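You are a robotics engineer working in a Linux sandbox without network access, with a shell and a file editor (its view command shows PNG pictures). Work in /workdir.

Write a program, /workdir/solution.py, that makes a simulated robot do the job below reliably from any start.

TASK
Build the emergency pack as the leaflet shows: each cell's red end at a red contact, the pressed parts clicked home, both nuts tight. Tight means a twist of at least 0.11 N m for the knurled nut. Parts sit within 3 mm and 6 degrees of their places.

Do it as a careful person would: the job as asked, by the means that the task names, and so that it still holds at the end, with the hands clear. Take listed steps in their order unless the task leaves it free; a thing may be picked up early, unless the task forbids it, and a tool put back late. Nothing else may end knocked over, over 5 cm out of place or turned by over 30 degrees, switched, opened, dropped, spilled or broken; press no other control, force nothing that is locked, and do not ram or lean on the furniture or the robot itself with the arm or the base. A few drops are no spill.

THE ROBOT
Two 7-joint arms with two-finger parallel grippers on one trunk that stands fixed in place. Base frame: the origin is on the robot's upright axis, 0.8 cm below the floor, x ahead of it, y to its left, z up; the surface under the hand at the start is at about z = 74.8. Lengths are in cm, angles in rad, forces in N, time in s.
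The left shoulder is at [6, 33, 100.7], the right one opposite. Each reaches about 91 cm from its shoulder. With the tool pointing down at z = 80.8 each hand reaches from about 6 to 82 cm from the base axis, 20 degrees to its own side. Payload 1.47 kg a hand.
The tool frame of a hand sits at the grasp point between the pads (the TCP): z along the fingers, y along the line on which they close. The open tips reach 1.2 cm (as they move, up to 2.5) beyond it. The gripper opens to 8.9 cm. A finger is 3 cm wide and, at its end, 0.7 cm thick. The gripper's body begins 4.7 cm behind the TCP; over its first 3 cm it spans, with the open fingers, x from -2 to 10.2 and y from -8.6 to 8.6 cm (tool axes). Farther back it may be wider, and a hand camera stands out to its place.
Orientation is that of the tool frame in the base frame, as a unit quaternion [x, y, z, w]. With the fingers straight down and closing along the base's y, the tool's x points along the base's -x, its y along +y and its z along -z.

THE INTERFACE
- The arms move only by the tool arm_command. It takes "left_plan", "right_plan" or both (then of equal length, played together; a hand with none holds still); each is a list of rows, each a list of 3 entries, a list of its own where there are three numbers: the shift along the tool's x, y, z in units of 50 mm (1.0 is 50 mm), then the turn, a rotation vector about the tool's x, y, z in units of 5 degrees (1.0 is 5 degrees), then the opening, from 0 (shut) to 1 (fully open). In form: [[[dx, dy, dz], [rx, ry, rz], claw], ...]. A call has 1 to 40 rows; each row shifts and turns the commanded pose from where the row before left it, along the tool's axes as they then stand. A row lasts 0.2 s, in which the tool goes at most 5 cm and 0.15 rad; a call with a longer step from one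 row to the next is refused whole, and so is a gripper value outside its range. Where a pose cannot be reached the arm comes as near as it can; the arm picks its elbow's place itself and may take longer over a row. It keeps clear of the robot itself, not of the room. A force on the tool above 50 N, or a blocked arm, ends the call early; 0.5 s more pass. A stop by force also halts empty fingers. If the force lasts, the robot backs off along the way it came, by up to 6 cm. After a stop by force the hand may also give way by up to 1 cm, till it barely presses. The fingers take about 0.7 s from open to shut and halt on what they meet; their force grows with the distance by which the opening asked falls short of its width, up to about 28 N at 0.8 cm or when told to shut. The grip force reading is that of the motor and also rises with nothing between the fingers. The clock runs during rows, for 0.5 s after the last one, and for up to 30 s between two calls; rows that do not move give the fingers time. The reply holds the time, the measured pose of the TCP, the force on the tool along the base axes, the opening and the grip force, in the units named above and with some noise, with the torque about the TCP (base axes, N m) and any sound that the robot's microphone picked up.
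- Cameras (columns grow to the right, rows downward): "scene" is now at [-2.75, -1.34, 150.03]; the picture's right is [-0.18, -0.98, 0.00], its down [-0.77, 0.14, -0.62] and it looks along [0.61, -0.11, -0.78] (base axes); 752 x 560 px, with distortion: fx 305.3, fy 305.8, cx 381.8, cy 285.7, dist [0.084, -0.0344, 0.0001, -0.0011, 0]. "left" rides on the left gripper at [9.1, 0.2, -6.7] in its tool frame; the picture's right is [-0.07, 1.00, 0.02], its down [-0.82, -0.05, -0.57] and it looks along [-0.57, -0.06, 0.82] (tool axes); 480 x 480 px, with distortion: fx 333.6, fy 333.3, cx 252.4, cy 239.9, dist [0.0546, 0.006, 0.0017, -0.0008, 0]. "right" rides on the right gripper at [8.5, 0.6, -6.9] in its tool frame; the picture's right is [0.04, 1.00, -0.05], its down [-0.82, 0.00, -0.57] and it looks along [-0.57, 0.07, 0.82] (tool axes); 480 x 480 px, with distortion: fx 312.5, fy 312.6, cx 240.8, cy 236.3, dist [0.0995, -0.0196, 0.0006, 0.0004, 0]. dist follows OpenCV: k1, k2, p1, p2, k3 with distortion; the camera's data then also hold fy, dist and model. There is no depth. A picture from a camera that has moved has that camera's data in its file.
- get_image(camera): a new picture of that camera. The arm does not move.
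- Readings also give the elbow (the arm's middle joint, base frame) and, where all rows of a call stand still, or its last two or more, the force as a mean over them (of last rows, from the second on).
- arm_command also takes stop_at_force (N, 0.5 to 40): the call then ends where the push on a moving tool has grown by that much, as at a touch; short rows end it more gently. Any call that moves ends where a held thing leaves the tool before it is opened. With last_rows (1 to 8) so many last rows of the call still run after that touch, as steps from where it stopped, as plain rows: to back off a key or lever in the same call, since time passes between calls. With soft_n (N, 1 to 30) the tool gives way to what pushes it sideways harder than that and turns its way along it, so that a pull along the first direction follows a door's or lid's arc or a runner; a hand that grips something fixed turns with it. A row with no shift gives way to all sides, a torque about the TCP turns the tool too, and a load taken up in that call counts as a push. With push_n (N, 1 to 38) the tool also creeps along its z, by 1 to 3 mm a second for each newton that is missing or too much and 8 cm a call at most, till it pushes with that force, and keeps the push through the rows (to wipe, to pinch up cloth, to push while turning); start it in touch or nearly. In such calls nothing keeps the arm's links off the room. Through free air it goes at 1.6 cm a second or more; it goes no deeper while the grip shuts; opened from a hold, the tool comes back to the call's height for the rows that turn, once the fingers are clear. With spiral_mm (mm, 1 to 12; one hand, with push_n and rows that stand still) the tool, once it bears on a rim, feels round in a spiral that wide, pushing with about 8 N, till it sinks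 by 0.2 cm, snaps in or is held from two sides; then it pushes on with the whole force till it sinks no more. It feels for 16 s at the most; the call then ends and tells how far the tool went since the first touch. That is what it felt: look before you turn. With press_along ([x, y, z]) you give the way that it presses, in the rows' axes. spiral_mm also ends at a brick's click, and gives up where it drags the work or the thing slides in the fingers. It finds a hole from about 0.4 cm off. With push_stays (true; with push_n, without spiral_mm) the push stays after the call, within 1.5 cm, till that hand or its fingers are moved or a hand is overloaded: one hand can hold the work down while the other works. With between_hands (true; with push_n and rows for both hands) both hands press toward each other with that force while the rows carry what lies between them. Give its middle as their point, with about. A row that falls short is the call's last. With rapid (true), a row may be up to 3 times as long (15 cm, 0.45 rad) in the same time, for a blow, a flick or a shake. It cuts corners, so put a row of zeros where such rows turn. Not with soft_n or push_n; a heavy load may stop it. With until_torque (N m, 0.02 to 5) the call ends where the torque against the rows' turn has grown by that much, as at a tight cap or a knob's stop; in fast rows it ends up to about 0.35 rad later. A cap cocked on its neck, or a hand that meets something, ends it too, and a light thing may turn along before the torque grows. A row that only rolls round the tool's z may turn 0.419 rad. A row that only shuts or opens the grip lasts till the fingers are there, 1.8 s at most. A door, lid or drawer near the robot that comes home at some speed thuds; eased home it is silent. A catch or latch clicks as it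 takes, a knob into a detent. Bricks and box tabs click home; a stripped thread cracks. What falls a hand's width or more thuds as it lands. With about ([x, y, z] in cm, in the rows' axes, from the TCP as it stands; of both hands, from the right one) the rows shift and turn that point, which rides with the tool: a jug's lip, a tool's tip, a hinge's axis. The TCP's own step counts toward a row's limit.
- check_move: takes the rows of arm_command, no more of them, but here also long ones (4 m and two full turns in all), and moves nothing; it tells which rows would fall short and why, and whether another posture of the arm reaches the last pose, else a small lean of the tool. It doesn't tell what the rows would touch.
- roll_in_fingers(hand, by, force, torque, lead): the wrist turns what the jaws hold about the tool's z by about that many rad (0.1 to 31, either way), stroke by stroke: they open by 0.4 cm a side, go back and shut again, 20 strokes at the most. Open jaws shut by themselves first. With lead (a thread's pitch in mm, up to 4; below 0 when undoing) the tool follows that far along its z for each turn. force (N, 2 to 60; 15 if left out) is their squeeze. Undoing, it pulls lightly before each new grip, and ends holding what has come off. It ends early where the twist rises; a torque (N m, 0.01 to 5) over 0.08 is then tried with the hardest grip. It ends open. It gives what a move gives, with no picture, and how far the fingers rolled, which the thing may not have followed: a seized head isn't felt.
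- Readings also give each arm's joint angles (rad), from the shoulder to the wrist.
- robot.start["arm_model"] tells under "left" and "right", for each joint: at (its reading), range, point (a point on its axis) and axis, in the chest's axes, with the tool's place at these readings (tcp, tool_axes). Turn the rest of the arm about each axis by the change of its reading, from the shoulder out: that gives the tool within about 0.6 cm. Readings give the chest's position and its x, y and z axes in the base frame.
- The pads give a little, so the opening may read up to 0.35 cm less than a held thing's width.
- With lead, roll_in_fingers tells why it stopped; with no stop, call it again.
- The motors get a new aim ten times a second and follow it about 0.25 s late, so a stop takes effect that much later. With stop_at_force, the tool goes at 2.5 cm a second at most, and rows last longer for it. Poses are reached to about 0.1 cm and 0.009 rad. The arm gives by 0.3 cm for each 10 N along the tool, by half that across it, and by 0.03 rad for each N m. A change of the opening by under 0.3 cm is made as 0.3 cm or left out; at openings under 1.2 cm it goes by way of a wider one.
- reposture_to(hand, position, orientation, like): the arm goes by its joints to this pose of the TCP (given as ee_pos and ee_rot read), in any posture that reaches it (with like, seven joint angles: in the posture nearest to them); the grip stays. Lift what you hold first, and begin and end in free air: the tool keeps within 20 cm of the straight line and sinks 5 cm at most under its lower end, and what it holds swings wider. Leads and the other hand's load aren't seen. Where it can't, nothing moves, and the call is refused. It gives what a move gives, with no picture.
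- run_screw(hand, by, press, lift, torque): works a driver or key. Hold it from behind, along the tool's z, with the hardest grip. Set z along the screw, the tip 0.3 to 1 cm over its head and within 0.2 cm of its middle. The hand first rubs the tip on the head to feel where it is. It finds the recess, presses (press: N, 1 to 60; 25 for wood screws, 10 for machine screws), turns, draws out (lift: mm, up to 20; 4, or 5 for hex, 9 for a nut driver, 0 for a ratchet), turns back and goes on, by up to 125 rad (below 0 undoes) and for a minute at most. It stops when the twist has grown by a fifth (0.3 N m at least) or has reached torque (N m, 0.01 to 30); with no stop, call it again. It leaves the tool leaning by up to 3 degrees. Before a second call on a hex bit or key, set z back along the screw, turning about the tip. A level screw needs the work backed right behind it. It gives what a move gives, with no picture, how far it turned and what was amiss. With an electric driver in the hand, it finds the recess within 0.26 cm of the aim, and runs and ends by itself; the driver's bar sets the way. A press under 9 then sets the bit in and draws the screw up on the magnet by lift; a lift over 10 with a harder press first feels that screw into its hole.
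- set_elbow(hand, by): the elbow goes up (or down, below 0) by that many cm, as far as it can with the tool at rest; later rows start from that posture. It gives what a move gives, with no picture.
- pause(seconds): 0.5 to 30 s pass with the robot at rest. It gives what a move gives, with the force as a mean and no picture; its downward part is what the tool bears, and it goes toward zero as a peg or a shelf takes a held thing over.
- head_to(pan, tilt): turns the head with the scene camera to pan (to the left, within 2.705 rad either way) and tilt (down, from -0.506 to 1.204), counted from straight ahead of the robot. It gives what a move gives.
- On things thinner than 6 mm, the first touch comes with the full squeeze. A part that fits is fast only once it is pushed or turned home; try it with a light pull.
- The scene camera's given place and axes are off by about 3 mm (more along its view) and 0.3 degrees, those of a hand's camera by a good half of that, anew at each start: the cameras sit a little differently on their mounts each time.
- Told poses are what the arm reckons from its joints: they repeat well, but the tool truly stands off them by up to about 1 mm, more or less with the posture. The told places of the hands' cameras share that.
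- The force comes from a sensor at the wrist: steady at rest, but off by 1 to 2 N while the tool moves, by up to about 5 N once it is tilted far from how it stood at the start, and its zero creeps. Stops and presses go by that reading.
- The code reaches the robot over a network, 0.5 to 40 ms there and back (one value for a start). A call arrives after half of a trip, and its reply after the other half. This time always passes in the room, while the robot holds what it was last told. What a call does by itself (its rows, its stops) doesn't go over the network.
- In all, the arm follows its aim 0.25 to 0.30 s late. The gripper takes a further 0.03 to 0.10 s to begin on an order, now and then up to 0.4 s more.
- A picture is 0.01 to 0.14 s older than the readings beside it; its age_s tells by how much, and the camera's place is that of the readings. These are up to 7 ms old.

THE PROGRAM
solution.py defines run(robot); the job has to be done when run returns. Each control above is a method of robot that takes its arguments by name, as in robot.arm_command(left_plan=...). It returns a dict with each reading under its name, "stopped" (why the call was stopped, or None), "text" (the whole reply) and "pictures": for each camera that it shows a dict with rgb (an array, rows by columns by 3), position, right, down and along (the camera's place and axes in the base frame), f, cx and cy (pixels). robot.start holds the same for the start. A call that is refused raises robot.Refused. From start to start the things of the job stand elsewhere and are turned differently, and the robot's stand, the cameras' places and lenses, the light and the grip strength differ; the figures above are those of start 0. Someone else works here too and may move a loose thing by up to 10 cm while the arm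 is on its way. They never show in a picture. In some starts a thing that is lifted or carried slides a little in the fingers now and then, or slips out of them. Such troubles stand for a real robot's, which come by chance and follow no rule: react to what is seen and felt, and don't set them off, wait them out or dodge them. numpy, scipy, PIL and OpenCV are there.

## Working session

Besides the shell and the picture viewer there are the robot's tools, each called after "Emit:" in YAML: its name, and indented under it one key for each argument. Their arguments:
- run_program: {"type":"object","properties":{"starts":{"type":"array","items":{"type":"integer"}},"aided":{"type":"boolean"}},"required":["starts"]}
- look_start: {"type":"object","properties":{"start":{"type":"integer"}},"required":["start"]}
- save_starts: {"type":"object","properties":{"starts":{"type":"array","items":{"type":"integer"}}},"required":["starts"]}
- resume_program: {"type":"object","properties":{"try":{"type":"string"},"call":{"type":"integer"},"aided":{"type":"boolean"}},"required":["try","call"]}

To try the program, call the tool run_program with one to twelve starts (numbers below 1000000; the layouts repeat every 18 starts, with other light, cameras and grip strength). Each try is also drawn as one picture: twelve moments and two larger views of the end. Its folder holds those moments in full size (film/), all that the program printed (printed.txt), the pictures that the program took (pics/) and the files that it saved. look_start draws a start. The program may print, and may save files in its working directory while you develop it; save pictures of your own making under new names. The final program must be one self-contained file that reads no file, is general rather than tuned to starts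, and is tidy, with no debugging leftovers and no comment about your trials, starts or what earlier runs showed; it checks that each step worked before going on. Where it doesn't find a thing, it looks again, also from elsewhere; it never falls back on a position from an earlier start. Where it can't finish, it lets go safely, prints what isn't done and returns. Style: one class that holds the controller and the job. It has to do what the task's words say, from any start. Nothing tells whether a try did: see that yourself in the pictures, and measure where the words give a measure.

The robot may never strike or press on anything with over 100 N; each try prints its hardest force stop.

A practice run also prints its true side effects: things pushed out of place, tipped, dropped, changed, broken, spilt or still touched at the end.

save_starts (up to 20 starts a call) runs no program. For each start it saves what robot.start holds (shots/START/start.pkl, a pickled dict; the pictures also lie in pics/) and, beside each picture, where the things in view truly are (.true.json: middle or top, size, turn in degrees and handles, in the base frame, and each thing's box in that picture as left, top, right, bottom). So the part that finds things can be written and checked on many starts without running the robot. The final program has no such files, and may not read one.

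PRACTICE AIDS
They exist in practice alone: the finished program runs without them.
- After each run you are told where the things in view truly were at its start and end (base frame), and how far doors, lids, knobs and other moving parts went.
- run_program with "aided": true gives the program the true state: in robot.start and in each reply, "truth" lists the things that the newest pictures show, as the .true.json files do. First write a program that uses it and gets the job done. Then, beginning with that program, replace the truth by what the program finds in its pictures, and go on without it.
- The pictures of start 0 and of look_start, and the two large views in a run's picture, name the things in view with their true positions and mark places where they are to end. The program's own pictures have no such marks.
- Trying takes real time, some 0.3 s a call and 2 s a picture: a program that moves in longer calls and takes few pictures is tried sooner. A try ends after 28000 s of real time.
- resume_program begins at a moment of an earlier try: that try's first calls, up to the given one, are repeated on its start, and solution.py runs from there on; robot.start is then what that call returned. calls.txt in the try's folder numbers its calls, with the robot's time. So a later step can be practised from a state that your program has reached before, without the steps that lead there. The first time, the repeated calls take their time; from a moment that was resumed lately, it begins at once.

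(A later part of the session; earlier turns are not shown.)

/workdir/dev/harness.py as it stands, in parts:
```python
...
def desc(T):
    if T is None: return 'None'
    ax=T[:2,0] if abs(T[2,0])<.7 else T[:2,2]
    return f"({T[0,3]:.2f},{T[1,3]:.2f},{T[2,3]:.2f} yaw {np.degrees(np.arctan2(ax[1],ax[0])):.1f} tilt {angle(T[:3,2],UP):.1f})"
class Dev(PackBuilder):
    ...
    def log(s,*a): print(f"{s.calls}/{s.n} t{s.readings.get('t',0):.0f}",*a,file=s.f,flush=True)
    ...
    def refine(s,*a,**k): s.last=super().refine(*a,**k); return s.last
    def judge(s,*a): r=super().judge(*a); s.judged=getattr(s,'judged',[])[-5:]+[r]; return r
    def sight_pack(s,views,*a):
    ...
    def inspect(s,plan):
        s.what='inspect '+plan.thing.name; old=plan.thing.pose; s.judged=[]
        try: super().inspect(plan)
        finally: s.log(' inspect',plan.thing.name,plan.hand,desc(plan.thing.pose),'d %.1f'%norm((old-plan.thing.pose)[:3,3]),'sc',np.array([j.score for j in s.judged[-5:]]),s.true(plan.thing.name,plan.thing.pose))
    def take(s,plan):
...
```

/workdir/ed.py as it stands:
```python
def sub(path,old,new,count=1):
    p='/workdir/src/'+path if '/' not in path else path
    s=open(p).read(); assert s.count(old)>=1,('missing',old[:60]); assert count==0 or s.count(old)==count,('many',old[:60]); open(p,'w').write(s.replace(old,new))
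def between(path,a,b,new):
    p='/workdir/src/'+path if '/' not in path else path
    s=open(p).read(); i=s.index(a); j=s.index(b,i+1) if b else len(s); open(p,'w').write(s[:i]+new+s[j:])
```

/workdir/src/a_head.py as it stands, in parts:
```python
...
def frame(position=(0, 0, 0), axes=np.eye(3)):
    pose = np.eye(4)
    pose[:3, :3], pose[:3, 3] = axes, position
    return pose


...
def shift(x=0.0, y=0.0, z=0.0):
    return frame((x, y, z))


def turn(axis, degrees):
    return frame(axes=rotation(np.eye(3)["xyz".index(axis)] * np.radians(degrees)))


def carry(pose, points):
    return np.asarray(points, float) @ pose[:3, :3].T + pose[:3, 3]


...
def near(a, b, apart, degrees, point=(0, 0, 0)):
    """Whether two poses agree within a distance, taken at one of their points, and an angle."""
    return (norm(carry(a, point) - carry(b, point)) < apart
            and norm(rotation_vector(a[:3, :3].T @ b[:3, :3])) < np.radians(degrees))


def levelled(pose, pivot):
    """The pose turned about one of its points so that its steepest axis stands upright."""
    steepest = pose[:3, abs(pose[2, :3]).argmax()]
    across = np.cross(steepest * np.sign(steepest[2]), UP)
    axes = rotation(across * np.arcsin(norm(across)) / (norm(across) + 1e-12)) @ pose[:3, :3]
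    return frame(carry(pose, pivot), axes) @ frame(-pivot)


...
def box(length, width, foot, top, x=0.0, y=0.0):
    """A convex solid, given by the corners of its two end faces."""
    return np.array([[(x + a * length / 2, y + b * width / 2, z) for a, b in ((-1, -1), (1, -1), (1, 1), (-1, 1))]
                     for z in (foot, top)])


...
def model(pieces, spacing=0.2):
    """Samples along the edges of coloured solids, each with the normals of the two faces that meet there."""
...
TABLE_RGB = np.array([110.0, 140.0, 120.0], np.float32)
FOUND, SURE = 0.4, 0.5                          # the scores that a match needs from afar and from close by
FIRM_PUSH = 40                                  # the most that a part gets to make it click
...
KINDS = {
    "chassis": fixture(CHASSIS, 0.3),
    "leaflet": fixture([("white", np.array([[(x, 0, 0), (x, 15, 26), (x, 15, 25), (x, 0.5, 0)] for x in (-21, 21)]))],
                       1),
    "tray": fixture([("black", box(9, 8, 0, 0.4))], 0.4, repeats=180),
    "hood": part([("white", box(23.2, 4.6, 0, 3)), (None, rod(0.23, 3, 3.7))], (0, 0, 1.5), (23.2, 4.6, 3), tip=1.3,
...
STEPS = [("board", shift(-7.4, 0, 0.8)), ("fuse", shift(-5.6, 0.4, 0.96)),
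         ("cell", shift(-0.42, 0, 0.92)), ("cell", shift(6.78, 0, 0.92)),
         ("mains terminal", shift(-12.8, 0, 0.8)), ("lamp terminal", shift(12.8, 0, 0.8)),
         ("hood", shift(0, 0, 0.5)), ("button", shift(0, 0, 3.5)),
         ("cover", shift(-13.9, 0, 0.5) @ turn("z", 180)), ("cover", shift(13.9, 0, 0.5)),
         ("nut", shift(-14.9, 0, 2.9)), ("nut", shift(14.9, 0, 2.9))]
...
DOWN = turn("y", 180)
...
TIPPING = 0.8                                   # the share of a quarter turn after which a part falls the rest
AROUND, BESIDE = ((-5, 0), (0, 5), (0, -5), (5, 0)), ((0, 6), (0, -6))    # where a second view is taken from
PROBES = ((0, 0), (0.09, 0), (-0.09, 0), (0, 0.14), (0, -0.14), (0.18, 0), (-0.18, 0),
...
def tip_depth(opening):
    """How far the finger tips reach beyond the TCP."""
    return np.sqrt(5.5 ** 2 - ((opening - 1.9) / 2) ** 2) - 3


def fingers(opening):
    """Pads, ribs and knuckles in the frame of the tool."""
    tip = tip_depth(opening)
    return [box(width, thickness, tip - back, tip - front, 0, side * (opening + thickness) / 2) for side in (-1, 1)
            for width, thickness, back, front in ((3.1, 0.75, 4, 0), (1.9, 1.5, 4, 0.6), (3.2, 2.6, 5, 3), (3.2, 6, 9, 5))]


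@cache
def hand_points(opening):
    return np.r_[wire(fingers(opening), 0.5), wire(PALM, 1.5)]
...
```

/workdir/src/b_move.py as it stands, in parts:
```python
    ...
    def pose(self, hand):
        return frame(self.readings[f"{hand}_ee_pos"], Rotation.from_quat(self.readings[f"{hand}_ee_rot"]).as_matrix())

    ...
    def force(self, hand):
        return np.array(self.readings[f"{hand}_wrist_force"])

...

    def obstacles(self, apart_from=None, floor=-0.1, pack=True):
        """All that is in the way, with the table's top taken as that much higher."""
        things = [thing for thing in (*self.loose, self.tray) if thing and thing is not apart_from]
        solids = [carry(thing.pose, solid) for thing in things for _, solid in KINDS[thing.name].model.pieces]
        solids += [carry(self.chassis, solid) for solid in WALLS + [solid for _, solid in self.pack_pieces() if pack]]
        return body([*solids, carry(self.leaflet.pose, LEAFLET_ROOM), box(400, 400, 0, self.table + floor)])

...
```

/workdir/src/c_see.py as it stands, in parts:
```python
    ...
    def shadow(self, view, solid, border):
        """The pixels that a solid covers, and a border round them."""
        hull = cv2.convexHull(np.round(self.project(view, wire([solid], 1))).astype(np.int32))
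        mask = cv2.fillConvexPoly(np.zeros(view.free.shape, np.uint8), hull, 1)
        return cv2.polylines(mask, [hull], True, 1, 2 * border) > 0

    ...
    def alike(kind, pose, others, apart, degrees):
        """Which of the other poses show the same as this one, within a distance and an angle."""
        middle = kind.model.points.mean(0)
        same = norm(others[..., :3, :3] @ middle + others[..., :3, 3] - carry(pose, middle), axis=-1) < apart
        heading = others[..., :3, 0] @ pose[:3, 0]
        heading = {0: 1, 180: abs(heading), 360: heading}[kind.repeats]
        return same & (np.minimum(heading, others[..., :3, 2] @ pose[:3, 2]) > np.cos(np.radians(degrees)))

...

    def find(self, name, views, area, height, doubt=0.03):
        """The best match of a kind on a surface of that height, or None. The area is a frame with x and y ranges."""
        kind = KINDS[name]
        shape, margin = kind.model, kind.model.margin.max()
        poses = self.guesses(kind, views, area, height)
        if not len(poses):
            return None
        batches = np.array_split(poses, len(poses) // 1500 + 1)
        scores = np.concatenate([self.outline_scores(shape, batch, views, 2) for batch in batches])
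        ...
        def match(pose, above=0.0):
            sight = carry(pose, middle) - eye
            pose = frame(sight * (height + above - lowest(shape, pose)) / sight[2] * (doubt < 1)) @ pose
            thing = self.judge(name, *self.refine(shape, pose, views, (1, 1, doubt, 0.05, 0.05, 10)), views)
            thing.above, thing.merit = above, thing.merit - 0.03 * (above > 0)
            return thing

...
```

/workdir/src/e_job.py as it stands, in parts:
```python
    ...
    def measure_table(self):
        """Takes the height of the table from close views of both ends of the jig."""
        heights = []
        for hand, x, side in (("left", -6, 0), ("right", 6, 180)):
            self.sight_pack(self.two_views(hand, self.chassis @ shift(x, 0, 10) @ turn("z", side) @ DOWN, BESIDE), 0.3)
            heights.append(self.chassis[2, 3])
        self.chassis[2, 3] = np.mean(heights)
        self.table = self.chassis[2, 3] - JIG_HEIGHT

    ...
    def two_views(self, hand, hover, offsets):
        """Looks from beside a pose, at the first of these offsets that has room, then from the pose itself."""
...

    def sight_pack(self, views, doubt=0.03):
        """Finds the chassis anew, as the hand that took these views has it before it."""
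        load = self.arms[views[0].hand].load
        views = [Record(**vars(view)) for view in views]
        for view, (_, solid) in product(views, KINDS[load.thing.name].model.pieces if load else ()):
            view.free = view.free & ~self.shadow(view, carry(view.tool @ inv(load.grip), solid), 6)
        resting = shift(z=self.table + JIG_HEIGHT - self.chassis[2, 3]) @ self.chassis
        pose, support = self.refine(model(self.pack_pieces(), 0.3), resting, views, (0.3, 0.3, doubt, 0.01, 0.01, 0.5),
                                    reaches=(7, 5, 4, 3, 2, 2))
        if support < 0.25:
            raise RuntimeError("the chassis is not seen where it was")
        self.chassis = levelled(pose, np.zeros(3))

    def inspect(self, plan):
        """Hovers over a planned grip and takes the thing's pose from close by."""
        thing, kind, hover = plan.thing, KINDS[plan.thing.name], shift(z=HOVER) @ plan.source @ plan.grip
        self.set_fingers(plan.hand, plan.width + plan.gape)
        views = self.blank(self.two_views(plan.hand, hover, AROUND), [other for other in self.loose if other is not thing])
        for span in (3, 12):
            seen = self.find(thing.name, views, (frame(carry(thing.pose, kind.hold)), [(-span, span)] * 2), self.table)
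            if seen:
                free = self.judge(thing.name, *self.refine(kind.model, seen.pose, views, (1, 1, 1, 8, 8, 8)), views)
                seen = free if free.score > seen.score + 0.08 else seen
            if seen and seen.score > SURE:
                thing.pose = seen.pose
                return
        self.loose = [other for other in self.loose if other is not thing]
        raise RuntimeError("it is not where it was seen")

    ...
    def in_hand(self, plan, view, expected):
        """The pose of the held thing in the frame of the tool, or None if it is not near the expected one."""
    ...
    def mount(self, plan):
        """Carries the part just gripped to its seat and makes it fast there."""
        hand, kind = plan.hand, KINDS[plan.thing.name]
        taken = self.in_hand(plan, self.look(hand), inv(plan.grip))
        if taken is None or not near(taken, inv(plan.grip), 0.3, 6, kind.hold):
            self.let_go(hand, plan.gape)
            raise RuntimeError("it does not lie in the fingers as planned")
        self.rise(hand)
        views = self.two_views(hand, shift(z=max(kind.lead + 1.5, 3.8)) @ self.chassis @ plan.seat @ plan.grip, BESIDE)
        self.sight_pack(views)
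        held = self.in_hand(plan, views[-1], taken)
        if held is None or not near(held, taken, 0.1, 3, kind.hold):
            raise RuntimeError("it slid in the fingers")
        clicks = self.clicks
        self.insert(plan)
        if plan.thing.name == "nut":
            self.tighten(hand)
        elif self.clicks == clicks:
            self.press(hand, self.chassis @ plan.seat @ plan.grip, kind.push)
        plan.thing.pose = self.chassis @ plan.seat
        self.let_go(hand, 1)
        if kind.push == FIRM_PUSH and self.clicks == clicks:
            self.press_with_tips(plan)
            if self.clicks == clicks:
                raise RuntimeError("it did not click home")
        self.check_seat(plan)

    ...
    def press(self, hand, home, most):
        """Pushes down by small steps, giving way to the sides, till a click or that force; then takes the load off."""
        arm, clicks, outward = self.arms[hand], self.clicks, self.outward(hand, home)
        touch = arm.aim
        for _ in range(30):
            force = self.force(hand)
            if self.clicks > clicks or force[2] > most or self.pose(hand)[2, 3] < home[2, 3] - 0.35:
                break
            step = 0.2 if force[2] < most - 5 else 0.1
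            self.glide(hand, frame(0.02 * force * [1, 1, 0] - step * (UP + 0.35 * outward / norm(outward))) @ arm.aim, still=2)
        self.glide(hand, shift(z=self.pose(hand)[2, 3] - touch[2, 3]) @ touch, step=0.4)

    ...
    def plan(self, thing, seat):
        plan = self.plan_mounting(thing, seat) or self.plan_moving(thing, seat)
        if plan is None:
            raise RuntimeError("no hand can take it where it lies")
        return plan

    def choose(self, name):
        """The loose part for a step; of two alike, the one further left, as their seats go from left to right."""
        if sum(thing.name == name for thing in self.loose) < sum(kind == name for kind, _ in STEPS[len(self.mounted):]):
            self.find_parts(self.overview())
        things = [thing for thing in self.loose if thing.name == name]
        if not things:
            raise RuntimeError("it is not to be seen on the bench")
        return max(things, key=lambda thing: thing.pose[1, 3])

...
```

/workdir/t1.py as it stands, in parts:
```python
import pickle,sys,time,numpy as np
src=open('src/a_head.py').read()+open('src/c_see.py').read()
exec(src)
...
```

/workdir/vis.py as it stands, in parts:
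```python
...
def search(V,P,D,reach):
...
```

View /workdir/v/a.png

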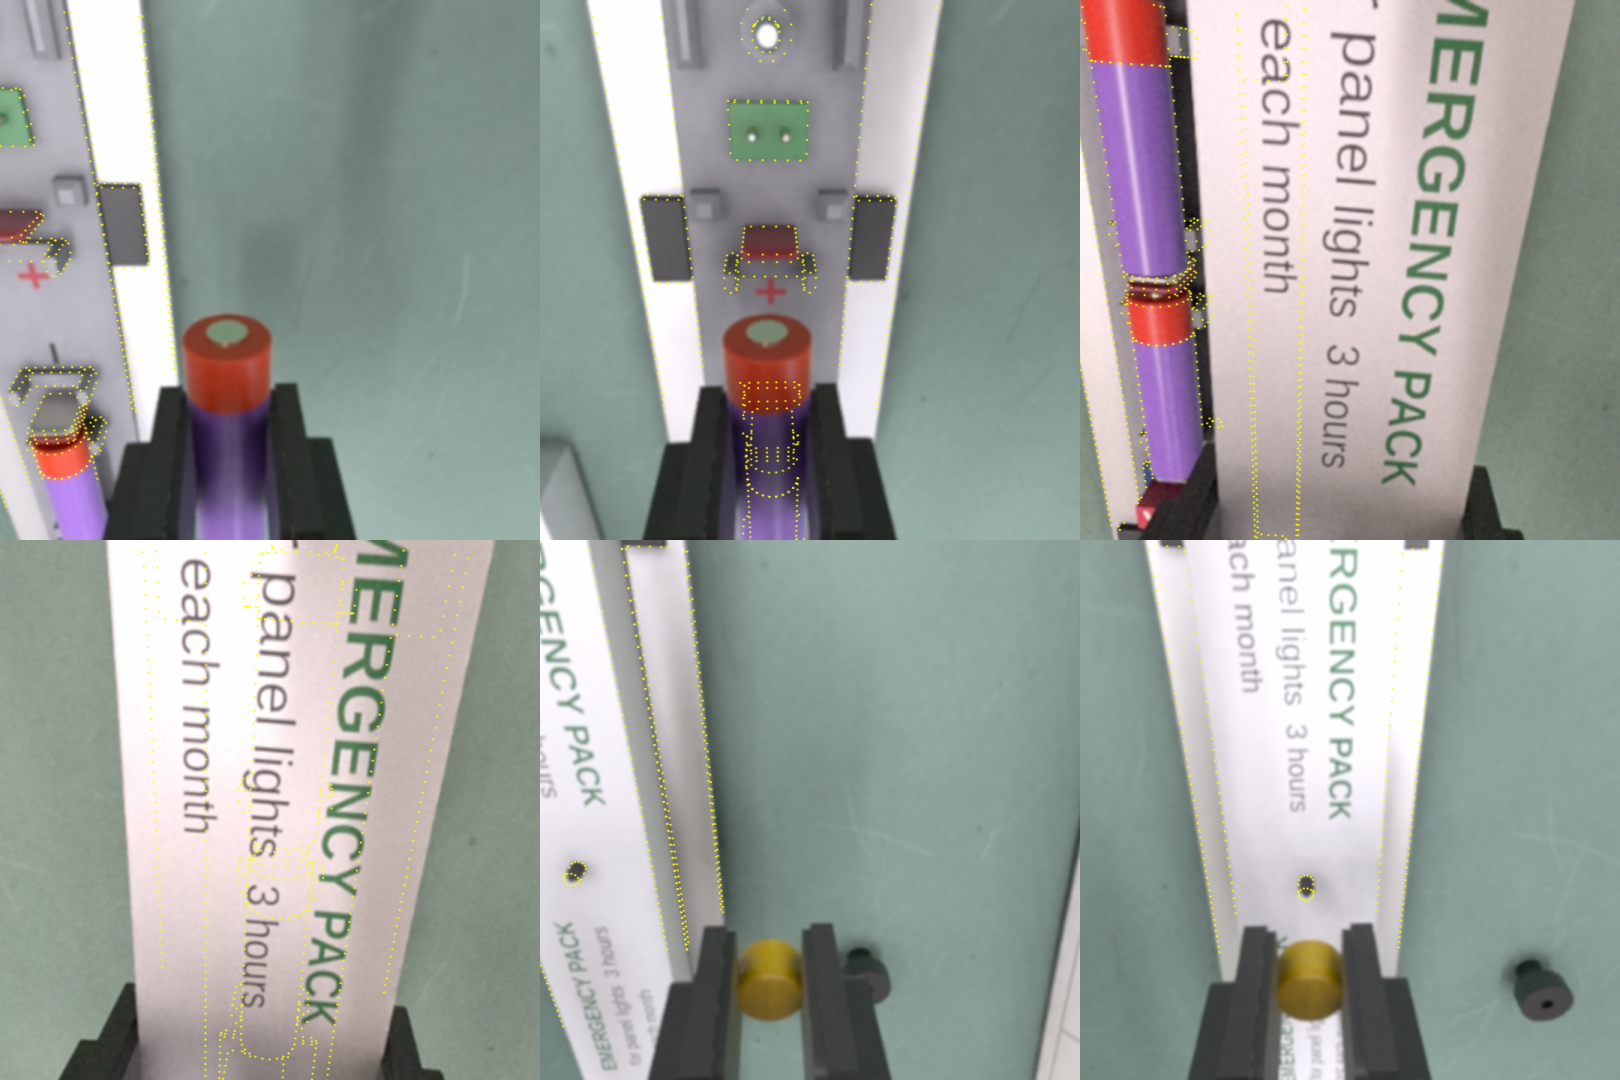

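```bash
cd /workdir && python3 - <<'EOF'
from ed import *
sub('c_see.py','height, doubt=0.03)','height, doubt=0.005, belief=None)')
sub('c_see.py','''            thing.above, thing.merit = above, thing.merit - 0.03 * (above > 0)
''','''            thing.above = above
            thing.merit += 0.05 * (belief is not None and self.alike(kind, belief, thing.pose, 5, 30)) - 0.03 * (above > 0)
''')
between('a_head.py','    tip = tip_depth(opening)\n','@cache','''    tip = tip_depth(opening)
    layers = ((3.1, 0.75, 4, 0), (1.9, 1.5, 4, 0.6), (3.2, 2.6, 5, 3), (3.2, 6.1 - 0.18 * opening, 9, 5))
    return [box(width, thickness, tip - back, tip - front, 0, side * (opening + thickness) / 2)
            for side in (-1, 1) for width, thickness, back, front in layers]


''')
sub('a_head.py','FOUND, SURE = 0.4, 0.5 ','FOUND, SURE = 0.4, 0.58')
sub('a_head.py','AROUND, BESIDE = ((-5, 0), (0, 5), (0, -5), (5, 0)), ((0, 6), (0, -6))    # where a second view is taken from','AROUND = ((-5, 0), (-3, 0), (0, 4), (0, -4), (4, 0))    # where a second view of a part is taken from')
sub('b_move.py','floor=-0.1','floor=-0.25')
sub('e_job.py','''self.sight_pack(self.two_views(hand, self.chassis @ shift(x, 0, 10) @ turn("z", side) @ DOWN, BESIDE), 0.3)''','''self.sight_pack(hand, self.chassis @ shift(x, 0, 10) @ turn("z", side) @ DOWN, doubt=0.3)''')
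between('e_job.py','    def sight_pack','        resting = shift','''    def sight_pack(self, hand, hover, doubt=0.003):
        """Hovers over the chassis and finds it anew, as this hand has it before it; returns the view from there."""
        load = self.arms[hand].load
        aside = 6 + (KINDS[load.thing.name].size[0] / 6 if load else 0)
        views = self.two_views(hand, hover, ((0, aside), (0, -aside)))
        whole_view = Record(**vars(views[-1]))
        for view, (_, solid) in product(views, KINDS[load.thing.name].model.pieces if load else ()):
            view.free = view.free & ~self.shadow(view, carry(view.tool @ inv(load.grip), solid), 6)
''')
sub('e_job.py','''        self.chassis = levelled(pose, np.zeros(3))
''','''        self.chassis = levelled(pose, np.zeros(3))
        return whole_view
''')
between('e_job.py','        views = self.two_views(hand, shift(z=max','        if held is None','''        view = self.sight_pack(hand, shift(z=max(kind.lead + 1.5, 3.8)) @ self.chassis @ plan.seat @ plan.grip)
        held = self.in_hand(plan, view, taken)
''')
sub('e_job.py','not near(held, taken, 0.1, 3, kind.hold)','not near(held, taken, 0.07, 3, kind.hold)')
sub('e_job.py','''            seen = self.find(thing.name, views, (frame(carry(thing.pose, kind.hold)), [(-span, span)] * 2), self.table)
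''','''            area = frame(carry(thing.pose, kind.hold)), [(-span, span)] * 2
            seen = self.find(thing.name, views, area, self.table, belief=thing.pose)
''')
sub('e_job.py','''        if sum(thing.name == name for thing in self.loose) < sum(kind == name for kind, _ in STEPS[len(self.mounted):]):
''','''        if all(thing.name != name for thing in self.loose):
''')
sub('e_job.py','key=lambda thing: thing.pose[1, 3])','key=lambda thing: (thing.score > SURE, thing.pose[1, 3]))')
sub('e_job.py','if self.clicks > clicks or force[2] > most or','if force[2] > (10 if self.clicks > clicks else most) or')
between('/workdir/dev/harness.py','    def sight_pack','    def inspect','''    def sight_pack(s,hand,*a,**k):
        old=s.chassis; r=super().sight_pack(hand,*a,**k)
        s.log('  pack',hand,'moved',desc(inv(old)@s.last[0]),'sup %.2f'%s.last[1]); return r
''')
sub('/workdir/dev/harness.py',"getattr(s,'judged',[])[-5:]+[r]","getattr(s,'judged',[])+[r]")
sub('/workdir/dev/harness.py',"np.array([j.score for j in s.judged[-5:]])","np.array([j.score for j in s.judged if j.pose is plan.thing.pose][:1] or [-max([j.score for j in s.judged],default=0)])")
EOF
./mk.sh harness; cat > sm.py <<'EOF'
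# compact summary of dev logs
import sys,re,glob
for f in sorted(sum([glob.glob(f'/workdir/runs/{a}*/log.txt') if '_' not in a else [f'/workdir/runs/{a}/log.txt'] for a in sys.argv[1:]],[])):
    out=[]; odd=[]
    for l in open(f):
        l=re.sub(r' +',' ',l.strip()).replace('[ ','['); m=re.match(r'(\d+/\d+) t\d+ (\S+) ?(.*)',l)
        if not m: continue
        n,k,r=m.groups(); nums=lambda s:[float(x) for x in re.findall(r'-?\d+\.?\d*',s)]
        if k=='inspect':
            out.append('i'); e=re.search(r'err \[(.*?)\]',r); sc=nums(r.split(' sc ')[1])[0]
            if sc<.7 or (e and max(map(abs,nums(e[1])))>.22): odd.append(l)
        elif k=='take': out.append(r[0].upper()+('' if 'mount' in r else '(%d,%d)'%(abs((nums(r)[0]+45)%90-45),nums(r)[1])))
        elif k=='insert': out.append(':'+r[:3]+(str(len(nums(r))) if len(nums(r))!=1 else ''))
        elif k=='press' and not out[-1].startswith(':cov'): out.append(('+' if r.startswith('click') else '-')+'%d'%nums(r)[2])
        elif k=='seat': out.append(' ')
        elif k=='held':
            v=nums(r)
            if max(map(abs,v[:3]))>(.15 if 'first' in r else .04) or v[6]<.4: odd.append(l[:95])
        elif k=='TROUBLE': out.append('!'); odd.append(l)
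        elif k=='end': out.append(l)
        elif k=='parts':
            if r.count('[')!=12 and not out: odd.append(l)
            out.append('S ')
        elif k=='table':
            if len(nums(r))>1 and abs(nums(r)[0]-nums(r)[1])>.09: odd.append(l)
        elif k=='OFF' or (k=='elbow' and nums(r)[7]>47) or (k=='|' and not re.match(r'(heard: snap( \[|,? snap)|fingers rolled)',r)) or 'crack' in r: odd.append(l)
    print(f.split('/')[-2],''.join(out))
    for l in odd[:14]: print('     ',l[:210])
EOF
```

```text
1283 solution.py
```

Emit:
run_program:
  starts: [1,2,11,12]
  aided: true

```text
start 1: the program ran to its end; ended at 1119 s after 556 calls; force stops 0; side effects: none; picture: runs/016_start1/film.png
truly, at the start (base frame, cm): end cover middle [57.5, -24.3, 74.6], turned 59.0 degrees; end cover middle [69.1, -32.7, 74.6], turned 102.0 degrees; charger board middle [59.6, 31.1, 74.2], turned 153.0 degrees; plug-in fuse middle [65.9, 28.1, 73.9], turned -124.0 degrees; battery cell middle [69.2, 38.8, 74.8], turned -67.0 degrees; battery cell middle [90.7, 31.2, 74.3], turned 33.0 degrees; mains terminal middle [75.4, -13.9, 74.1], turned -123.0 degrees; lamp terminal middle [75.7, -5.0, 74.1], turned 99.0 degrees; long hood middle [73.7, 12.4, 75.2], turned -94.0 degrees; test button middle [52.4, 3.0, 74.0], turned 132.0 degrees; knurled nut middle [35.6, -14.4, 74.5], turned -132.0 degrees; knurled nut middle [72.3, -21.3, 74.5], turned -176.0 degrees; pack chassis middle [62.9, 4.0, 76.0], turned -95.0 degrees
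truly, at the end (base frame, cm): end cover middle [64.0, 17.9, 75.7], turned 85.0 degrees; end cover middle [61.7, -9.8, 75.7], turned -95.0 degrees; long hood middle [62.8, 4.0, 76.3], turned -95.0 degrees; test button middle [62.8, 4.0, 78.1], turned 128.0 degrees; knurled nut middle [64.1, 18.8, 78.0], turned -75.0 degrees; knurled nut middle [61.5, -10.8, 78.0], turned -163.0 degrees
The pack is built.

start 2: the program ran to its end; ended at 1125 s after 545 calls; force stops 0; side effects: none; picture: runs/016_start2/film.png
truly, at the start (base frame, cm): end cover middle [45.8, -31.8, 75.4], turned 88.0 degrees; end cover middle [50.6, -8.8, 75.4], turned 122.0 degrees; charger board middle [45.3, 33.3, 75.1], turned 166.0 degrees; plug-in fuse middle [73.3, 26.1, 74.7], turned -128.0 degrees; battery cell middle [68.7, 33.3, 75.1], turned 68.0 degrees; battery cell middle [75.2, 34.4, 75.1], turned -112.0 degrees; mains terminal middle [88.2, 36.7, 75.0], turned -34.0 degrees; lamp terminal middle [72.6, -8.6, 75.0], turned 21.0 degrees; long hood middle [70.9, 8.3, 76.1], turned -78.0 degrees; test button middle [46.6, 5.0, 74.8], turned 120.0 degrees; knurled nut middle [52.3, 12.6, 75.3], turned -38.0 degrees; knurled nut middle [66.2, -13.7, 75.3], turned -26.0 degrees; pack chassis middle [61.4, 9.7, 76.8], turned -91.0 degrees
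truly, at the end (base frame, cm): end cover middle [61.3, -4.1, 76.5], turned -90.0 degrees; end cover middle [61.5, 23.6, 76.5], turned 90.0 degrees; long hood middle [61.4, 9.7, 77.2], turned -91.0 degrees; test button middle [61.4, 9.7, 79.0], turned 127.0 degrees; knurled nut middle [61.5, 24.6, 78.8], turned -36.0 degrees; knurled nut middle [61.3, -5.2, 78.8], turned -44.0 degrees
fuse: it slid in the fingers
The pack is built.

start 11: the program ran to its end; ended at 369 s after 234 calls; force stops 0; side effects: none; picture: runs/016_start11/film.png
truly, at the start (base frame, cm): end cover middle [60.8, -21.3, 75.8], turned -114.0 degrees; end cover middle [62.1, -36.4, 75.8], turned -123.0 degrees; charger board middle [70.7, 28.0, 75.4], turned -47.0 degrees; plug-in fuse middle [71.0, -18.5, 75.1], turned -129.0 degrees; battery cell middle [51.2, 46.6, 75.5], turned 4.0 degrees; battery cell middle [67.5, 33.8, 75.5], turned 176.0 degrees; mains terminal middle [91.8, -18.8, 75.4], turned 164.0 degrees; lamp terminal middle [60.9, 27.1, 75.4], turned -49.0 degrees; long hood middle [72.3, 9.5, 76.5], turned -83.0 degrees; test button middle [49.2, 31.1, 75.2], turned 18.0 degrees; knurled nut middle [76.9, -28.6, 75.7], turned 122.0 degrees; knurled nut middle [73.7, -12.2, 75.7], turned -20.0 degrees; dusting brush middle [56.0, 81.6, 79.2], turned -85.0 degrees; spray pump middle [59.9, 88.5, 80.4], turned -85.0 degrees; polish bottle middle [37.0, 86.4, 79.1], turned -85.0 degrees
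truly, at the end (base frame, cm): end cover middle [60.8, -21.3, 75.8], turned -114.0 degrees; end cover middle [62.1, -36.4, 75.8], turned -123.0 degrees; charger board middle [65.0, 11.5, 76.8], turned -85.0 degrees; plug-in fuse middle [65.5, 9.8, 76.9], turned 95.0 degrees; battery cell middle [65.6, 4.6, 77.0], turned -85.0 degrees; battery cell middle [66.2, -2.6, 77.0], turned -85.0 degrees; mains terminal middle [91.8, -18.8, 75.4], turned 164.0 degrees; lamp terminal middle [60.9, 27.1, 75.4], turned -49.0 degrees; long hood middle [72.3, 9.5, 76.5], turned -83.0 degrees; test button middle [49.2, 31.1, 75.2], turned 18.0 degrees; knurled nut middle [76.9, -28.6, 75.7], turned 122.0 degrees; knurled nut middle [73.7, -12.2, 75.7], turned -20.0 degrees
mains terminal: no hand can take it where it lies
mains terminal: no hand can take it where it lies
mains terminal: no hand can take it where it lies
mains terminal: no hand can take it where it lies
mains terminal: no hand can take it where it lies
mains terminal: no hand can take it where it lies
mains terminal: no hand can take it where it lies
mains terminal: no hand can take it where it lies
Stopped: the mains terminal could not be mounted. Not done: mains terminal, lamp terminal, hood, button, cover, cover, nut, nut.

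start 12: the program ran to its end; ended at 1063 s after 520 calls; force stops 0; side effects: none; picture: runs/016_start12/film.png
truly, at the start (base frame, cm): end cover middle [34.5, -15.4, 75.2], turned 143.0 degrees; end cover middle [46.6, -15.7, 75.2], turned 69.0 degrees; charger board middle [64.9, 37.4, 74.8], turned 27.0 degrees; plug-in fuse middle [88.6, 26.2, 74.5], turned 160.0 degrees; battery cell middle [63.9, 28.5, 74.9], turned -69.0 degrees; battery cell middle [78.1, 13.9, 74.9], turned -98.0 degrees; mains terminal middle [49.3, 0.2, 74.7], turned -128.0 degrees; lamp terminal middle [67.2, -38.9, 74.7], turned 119.0 degrees; long hood middle [73.9, -14.1, 75.8], turned 81.0 degrees; test button middle [58.2, -35.3, 74.6], turned -141.0 degrees; knurled nut middle [52.7, -6.0, 75.1], turned -10.0 degrees; knurled nut middle [76.4, -46.9, 75.1], turned -73.0 degrees; pack chassis middle [62.5, -8.5, 76.6], turned -97.0 degrees
truly, at the end (base frame, cm): end cover middle [64.2, 5.3, 76.3], turned 83.0 degrees; end cover middle [60.9, -22.3, 76.3], turned -97.0 degrees; long hood middle [62.5, -8.5, 76.9], turned 83.0 degrees; test button middle [62.5, -8.5, 78.7], turned -118.0 degrees; knurled nut middle [64.3, 6.3, 78.6], turned -1.0 degrees; knurled nut middle [60.7, -23.3, 78.6], turned -112.0 degrees; pack chassis middle [62.5, -8.5, 76.6], turned -97.0 degrees
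fuse: it slid in the fingers
The pack is built.
```

```bash
cd /workdir; python3 sm.py 016
```

```text
016_start1 S iL:boa+21 iL(0,-10)iL:fus+22 iiL:cel+12 iL(30,48)iiR:cel+11 iR(0,0)iL:mai+20 iR(0,-22)iR:lam+22 iL:hoo+26 iL:but+21 iR(0,0)iL:cov iR:cov iL:nut iR:nut3 556/96 t1119 end 12 real 1196
      21/4 t29 OFF left (-0.02,0.02,0.25 yaw 0.1 tilt 0.3) [0.46 0.74 0.08 0.65 -0.06 1.75 0.51]
016_start11 S iL:boa+23 iR(0,-10)iL:fus+20 iL:cel+10 iL(0,10)iR:cel+11 i!!!!!!!!234/40 t369 end 4 real 371
      143/26 t234 inspect cell left (51.27,46.67,74.61 yaw 3.8 tilt 0.0) d 0.2 sc [0.68] err [-0.01 0.06 0. ] tyaw 4.0 ttilt 0
      175/32 t277 inspect cell left (67.53,33.93,74.61 yaw 176.2 tilt 0.0) d 0.2 sc [0.76] err [0.11 0.12 0.31] tyaw 176.0 ttilt 36
      181/32 t290 OFF left (0.20,0.08,0.08 yaw -0.1 tilt 0.1) [0.73 0.34 0.01 1.94 -0.22 0.92 1.93]
      195/34 t314 inspect cell right (47.06,-0.58,74.61 yaw 150.2 tilt 0.0) d 0.0 sc [0.78] err [0.03 -0.02 0.3 ] tyaw 150.0 ttilt 36
      228/40 t357 TROUBLE mains terminal no hand can take it where it lies
      229/40 t359 TROUBLE mains terminal no hand can take it where it lies
      229/40 t359 TROUBLE mains terminal no hand can take it where it lies
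      229/40 t359 TROUBLE mains terminal no hand can take it where it lies
      229/40 t359 TROUBLE mains terminal no hand can take it where it lies
      229/40 t359 TROUBLE mains terminal no hand can take it where it lies
      229/40 t359 TROUBLE mains terminal no hand can take it where it lies
      229/40 t359 TROUBLE mains terminal no hand can take it where it lies
016_start12 S iL:boa+19 iL(0,62)iL!iL:fus+18 iL(0,0)iR:cel+12 iL(0,10)iR:cel+11 iL:mai+21 iR:lam+24 iR:hoo+16 iR:but+24 iL:cov2 iR:cov iL:nut iR:nut 520/93 t1063 end 12 real 1180
      111/23 t181 held fuse second [0.07 -0. 0.07] [0. 6.8 -0. ] sup 0.75 err [-0.05 0.11 0.21] tyaw 
      111/23 t181 TROUBLE fuse it slid in the fingers
      346/61 t518 OFF right (-0.03,-0.07,0.23 yaw 0.3 tilt 0.3) [0.3 0.99 0.07 0.9 -0.07 1.26 -1.08]
016_start2 S iL:boa+19 iL(0,-10)iL!iL:fus+21 iL(0,0)iL:cel+10 iL:cel+11 iL(0,62)iL:mai+20 iR(0,0)iR:lam+21 iL:hoo+16 iL:but+16 iL:cov2 iR:cov5 iL:nut2 iR:nut 545/95 t1125 end 12 real 1213
      110/23 t179 TROUBLE fuse it slid in the fingers
```

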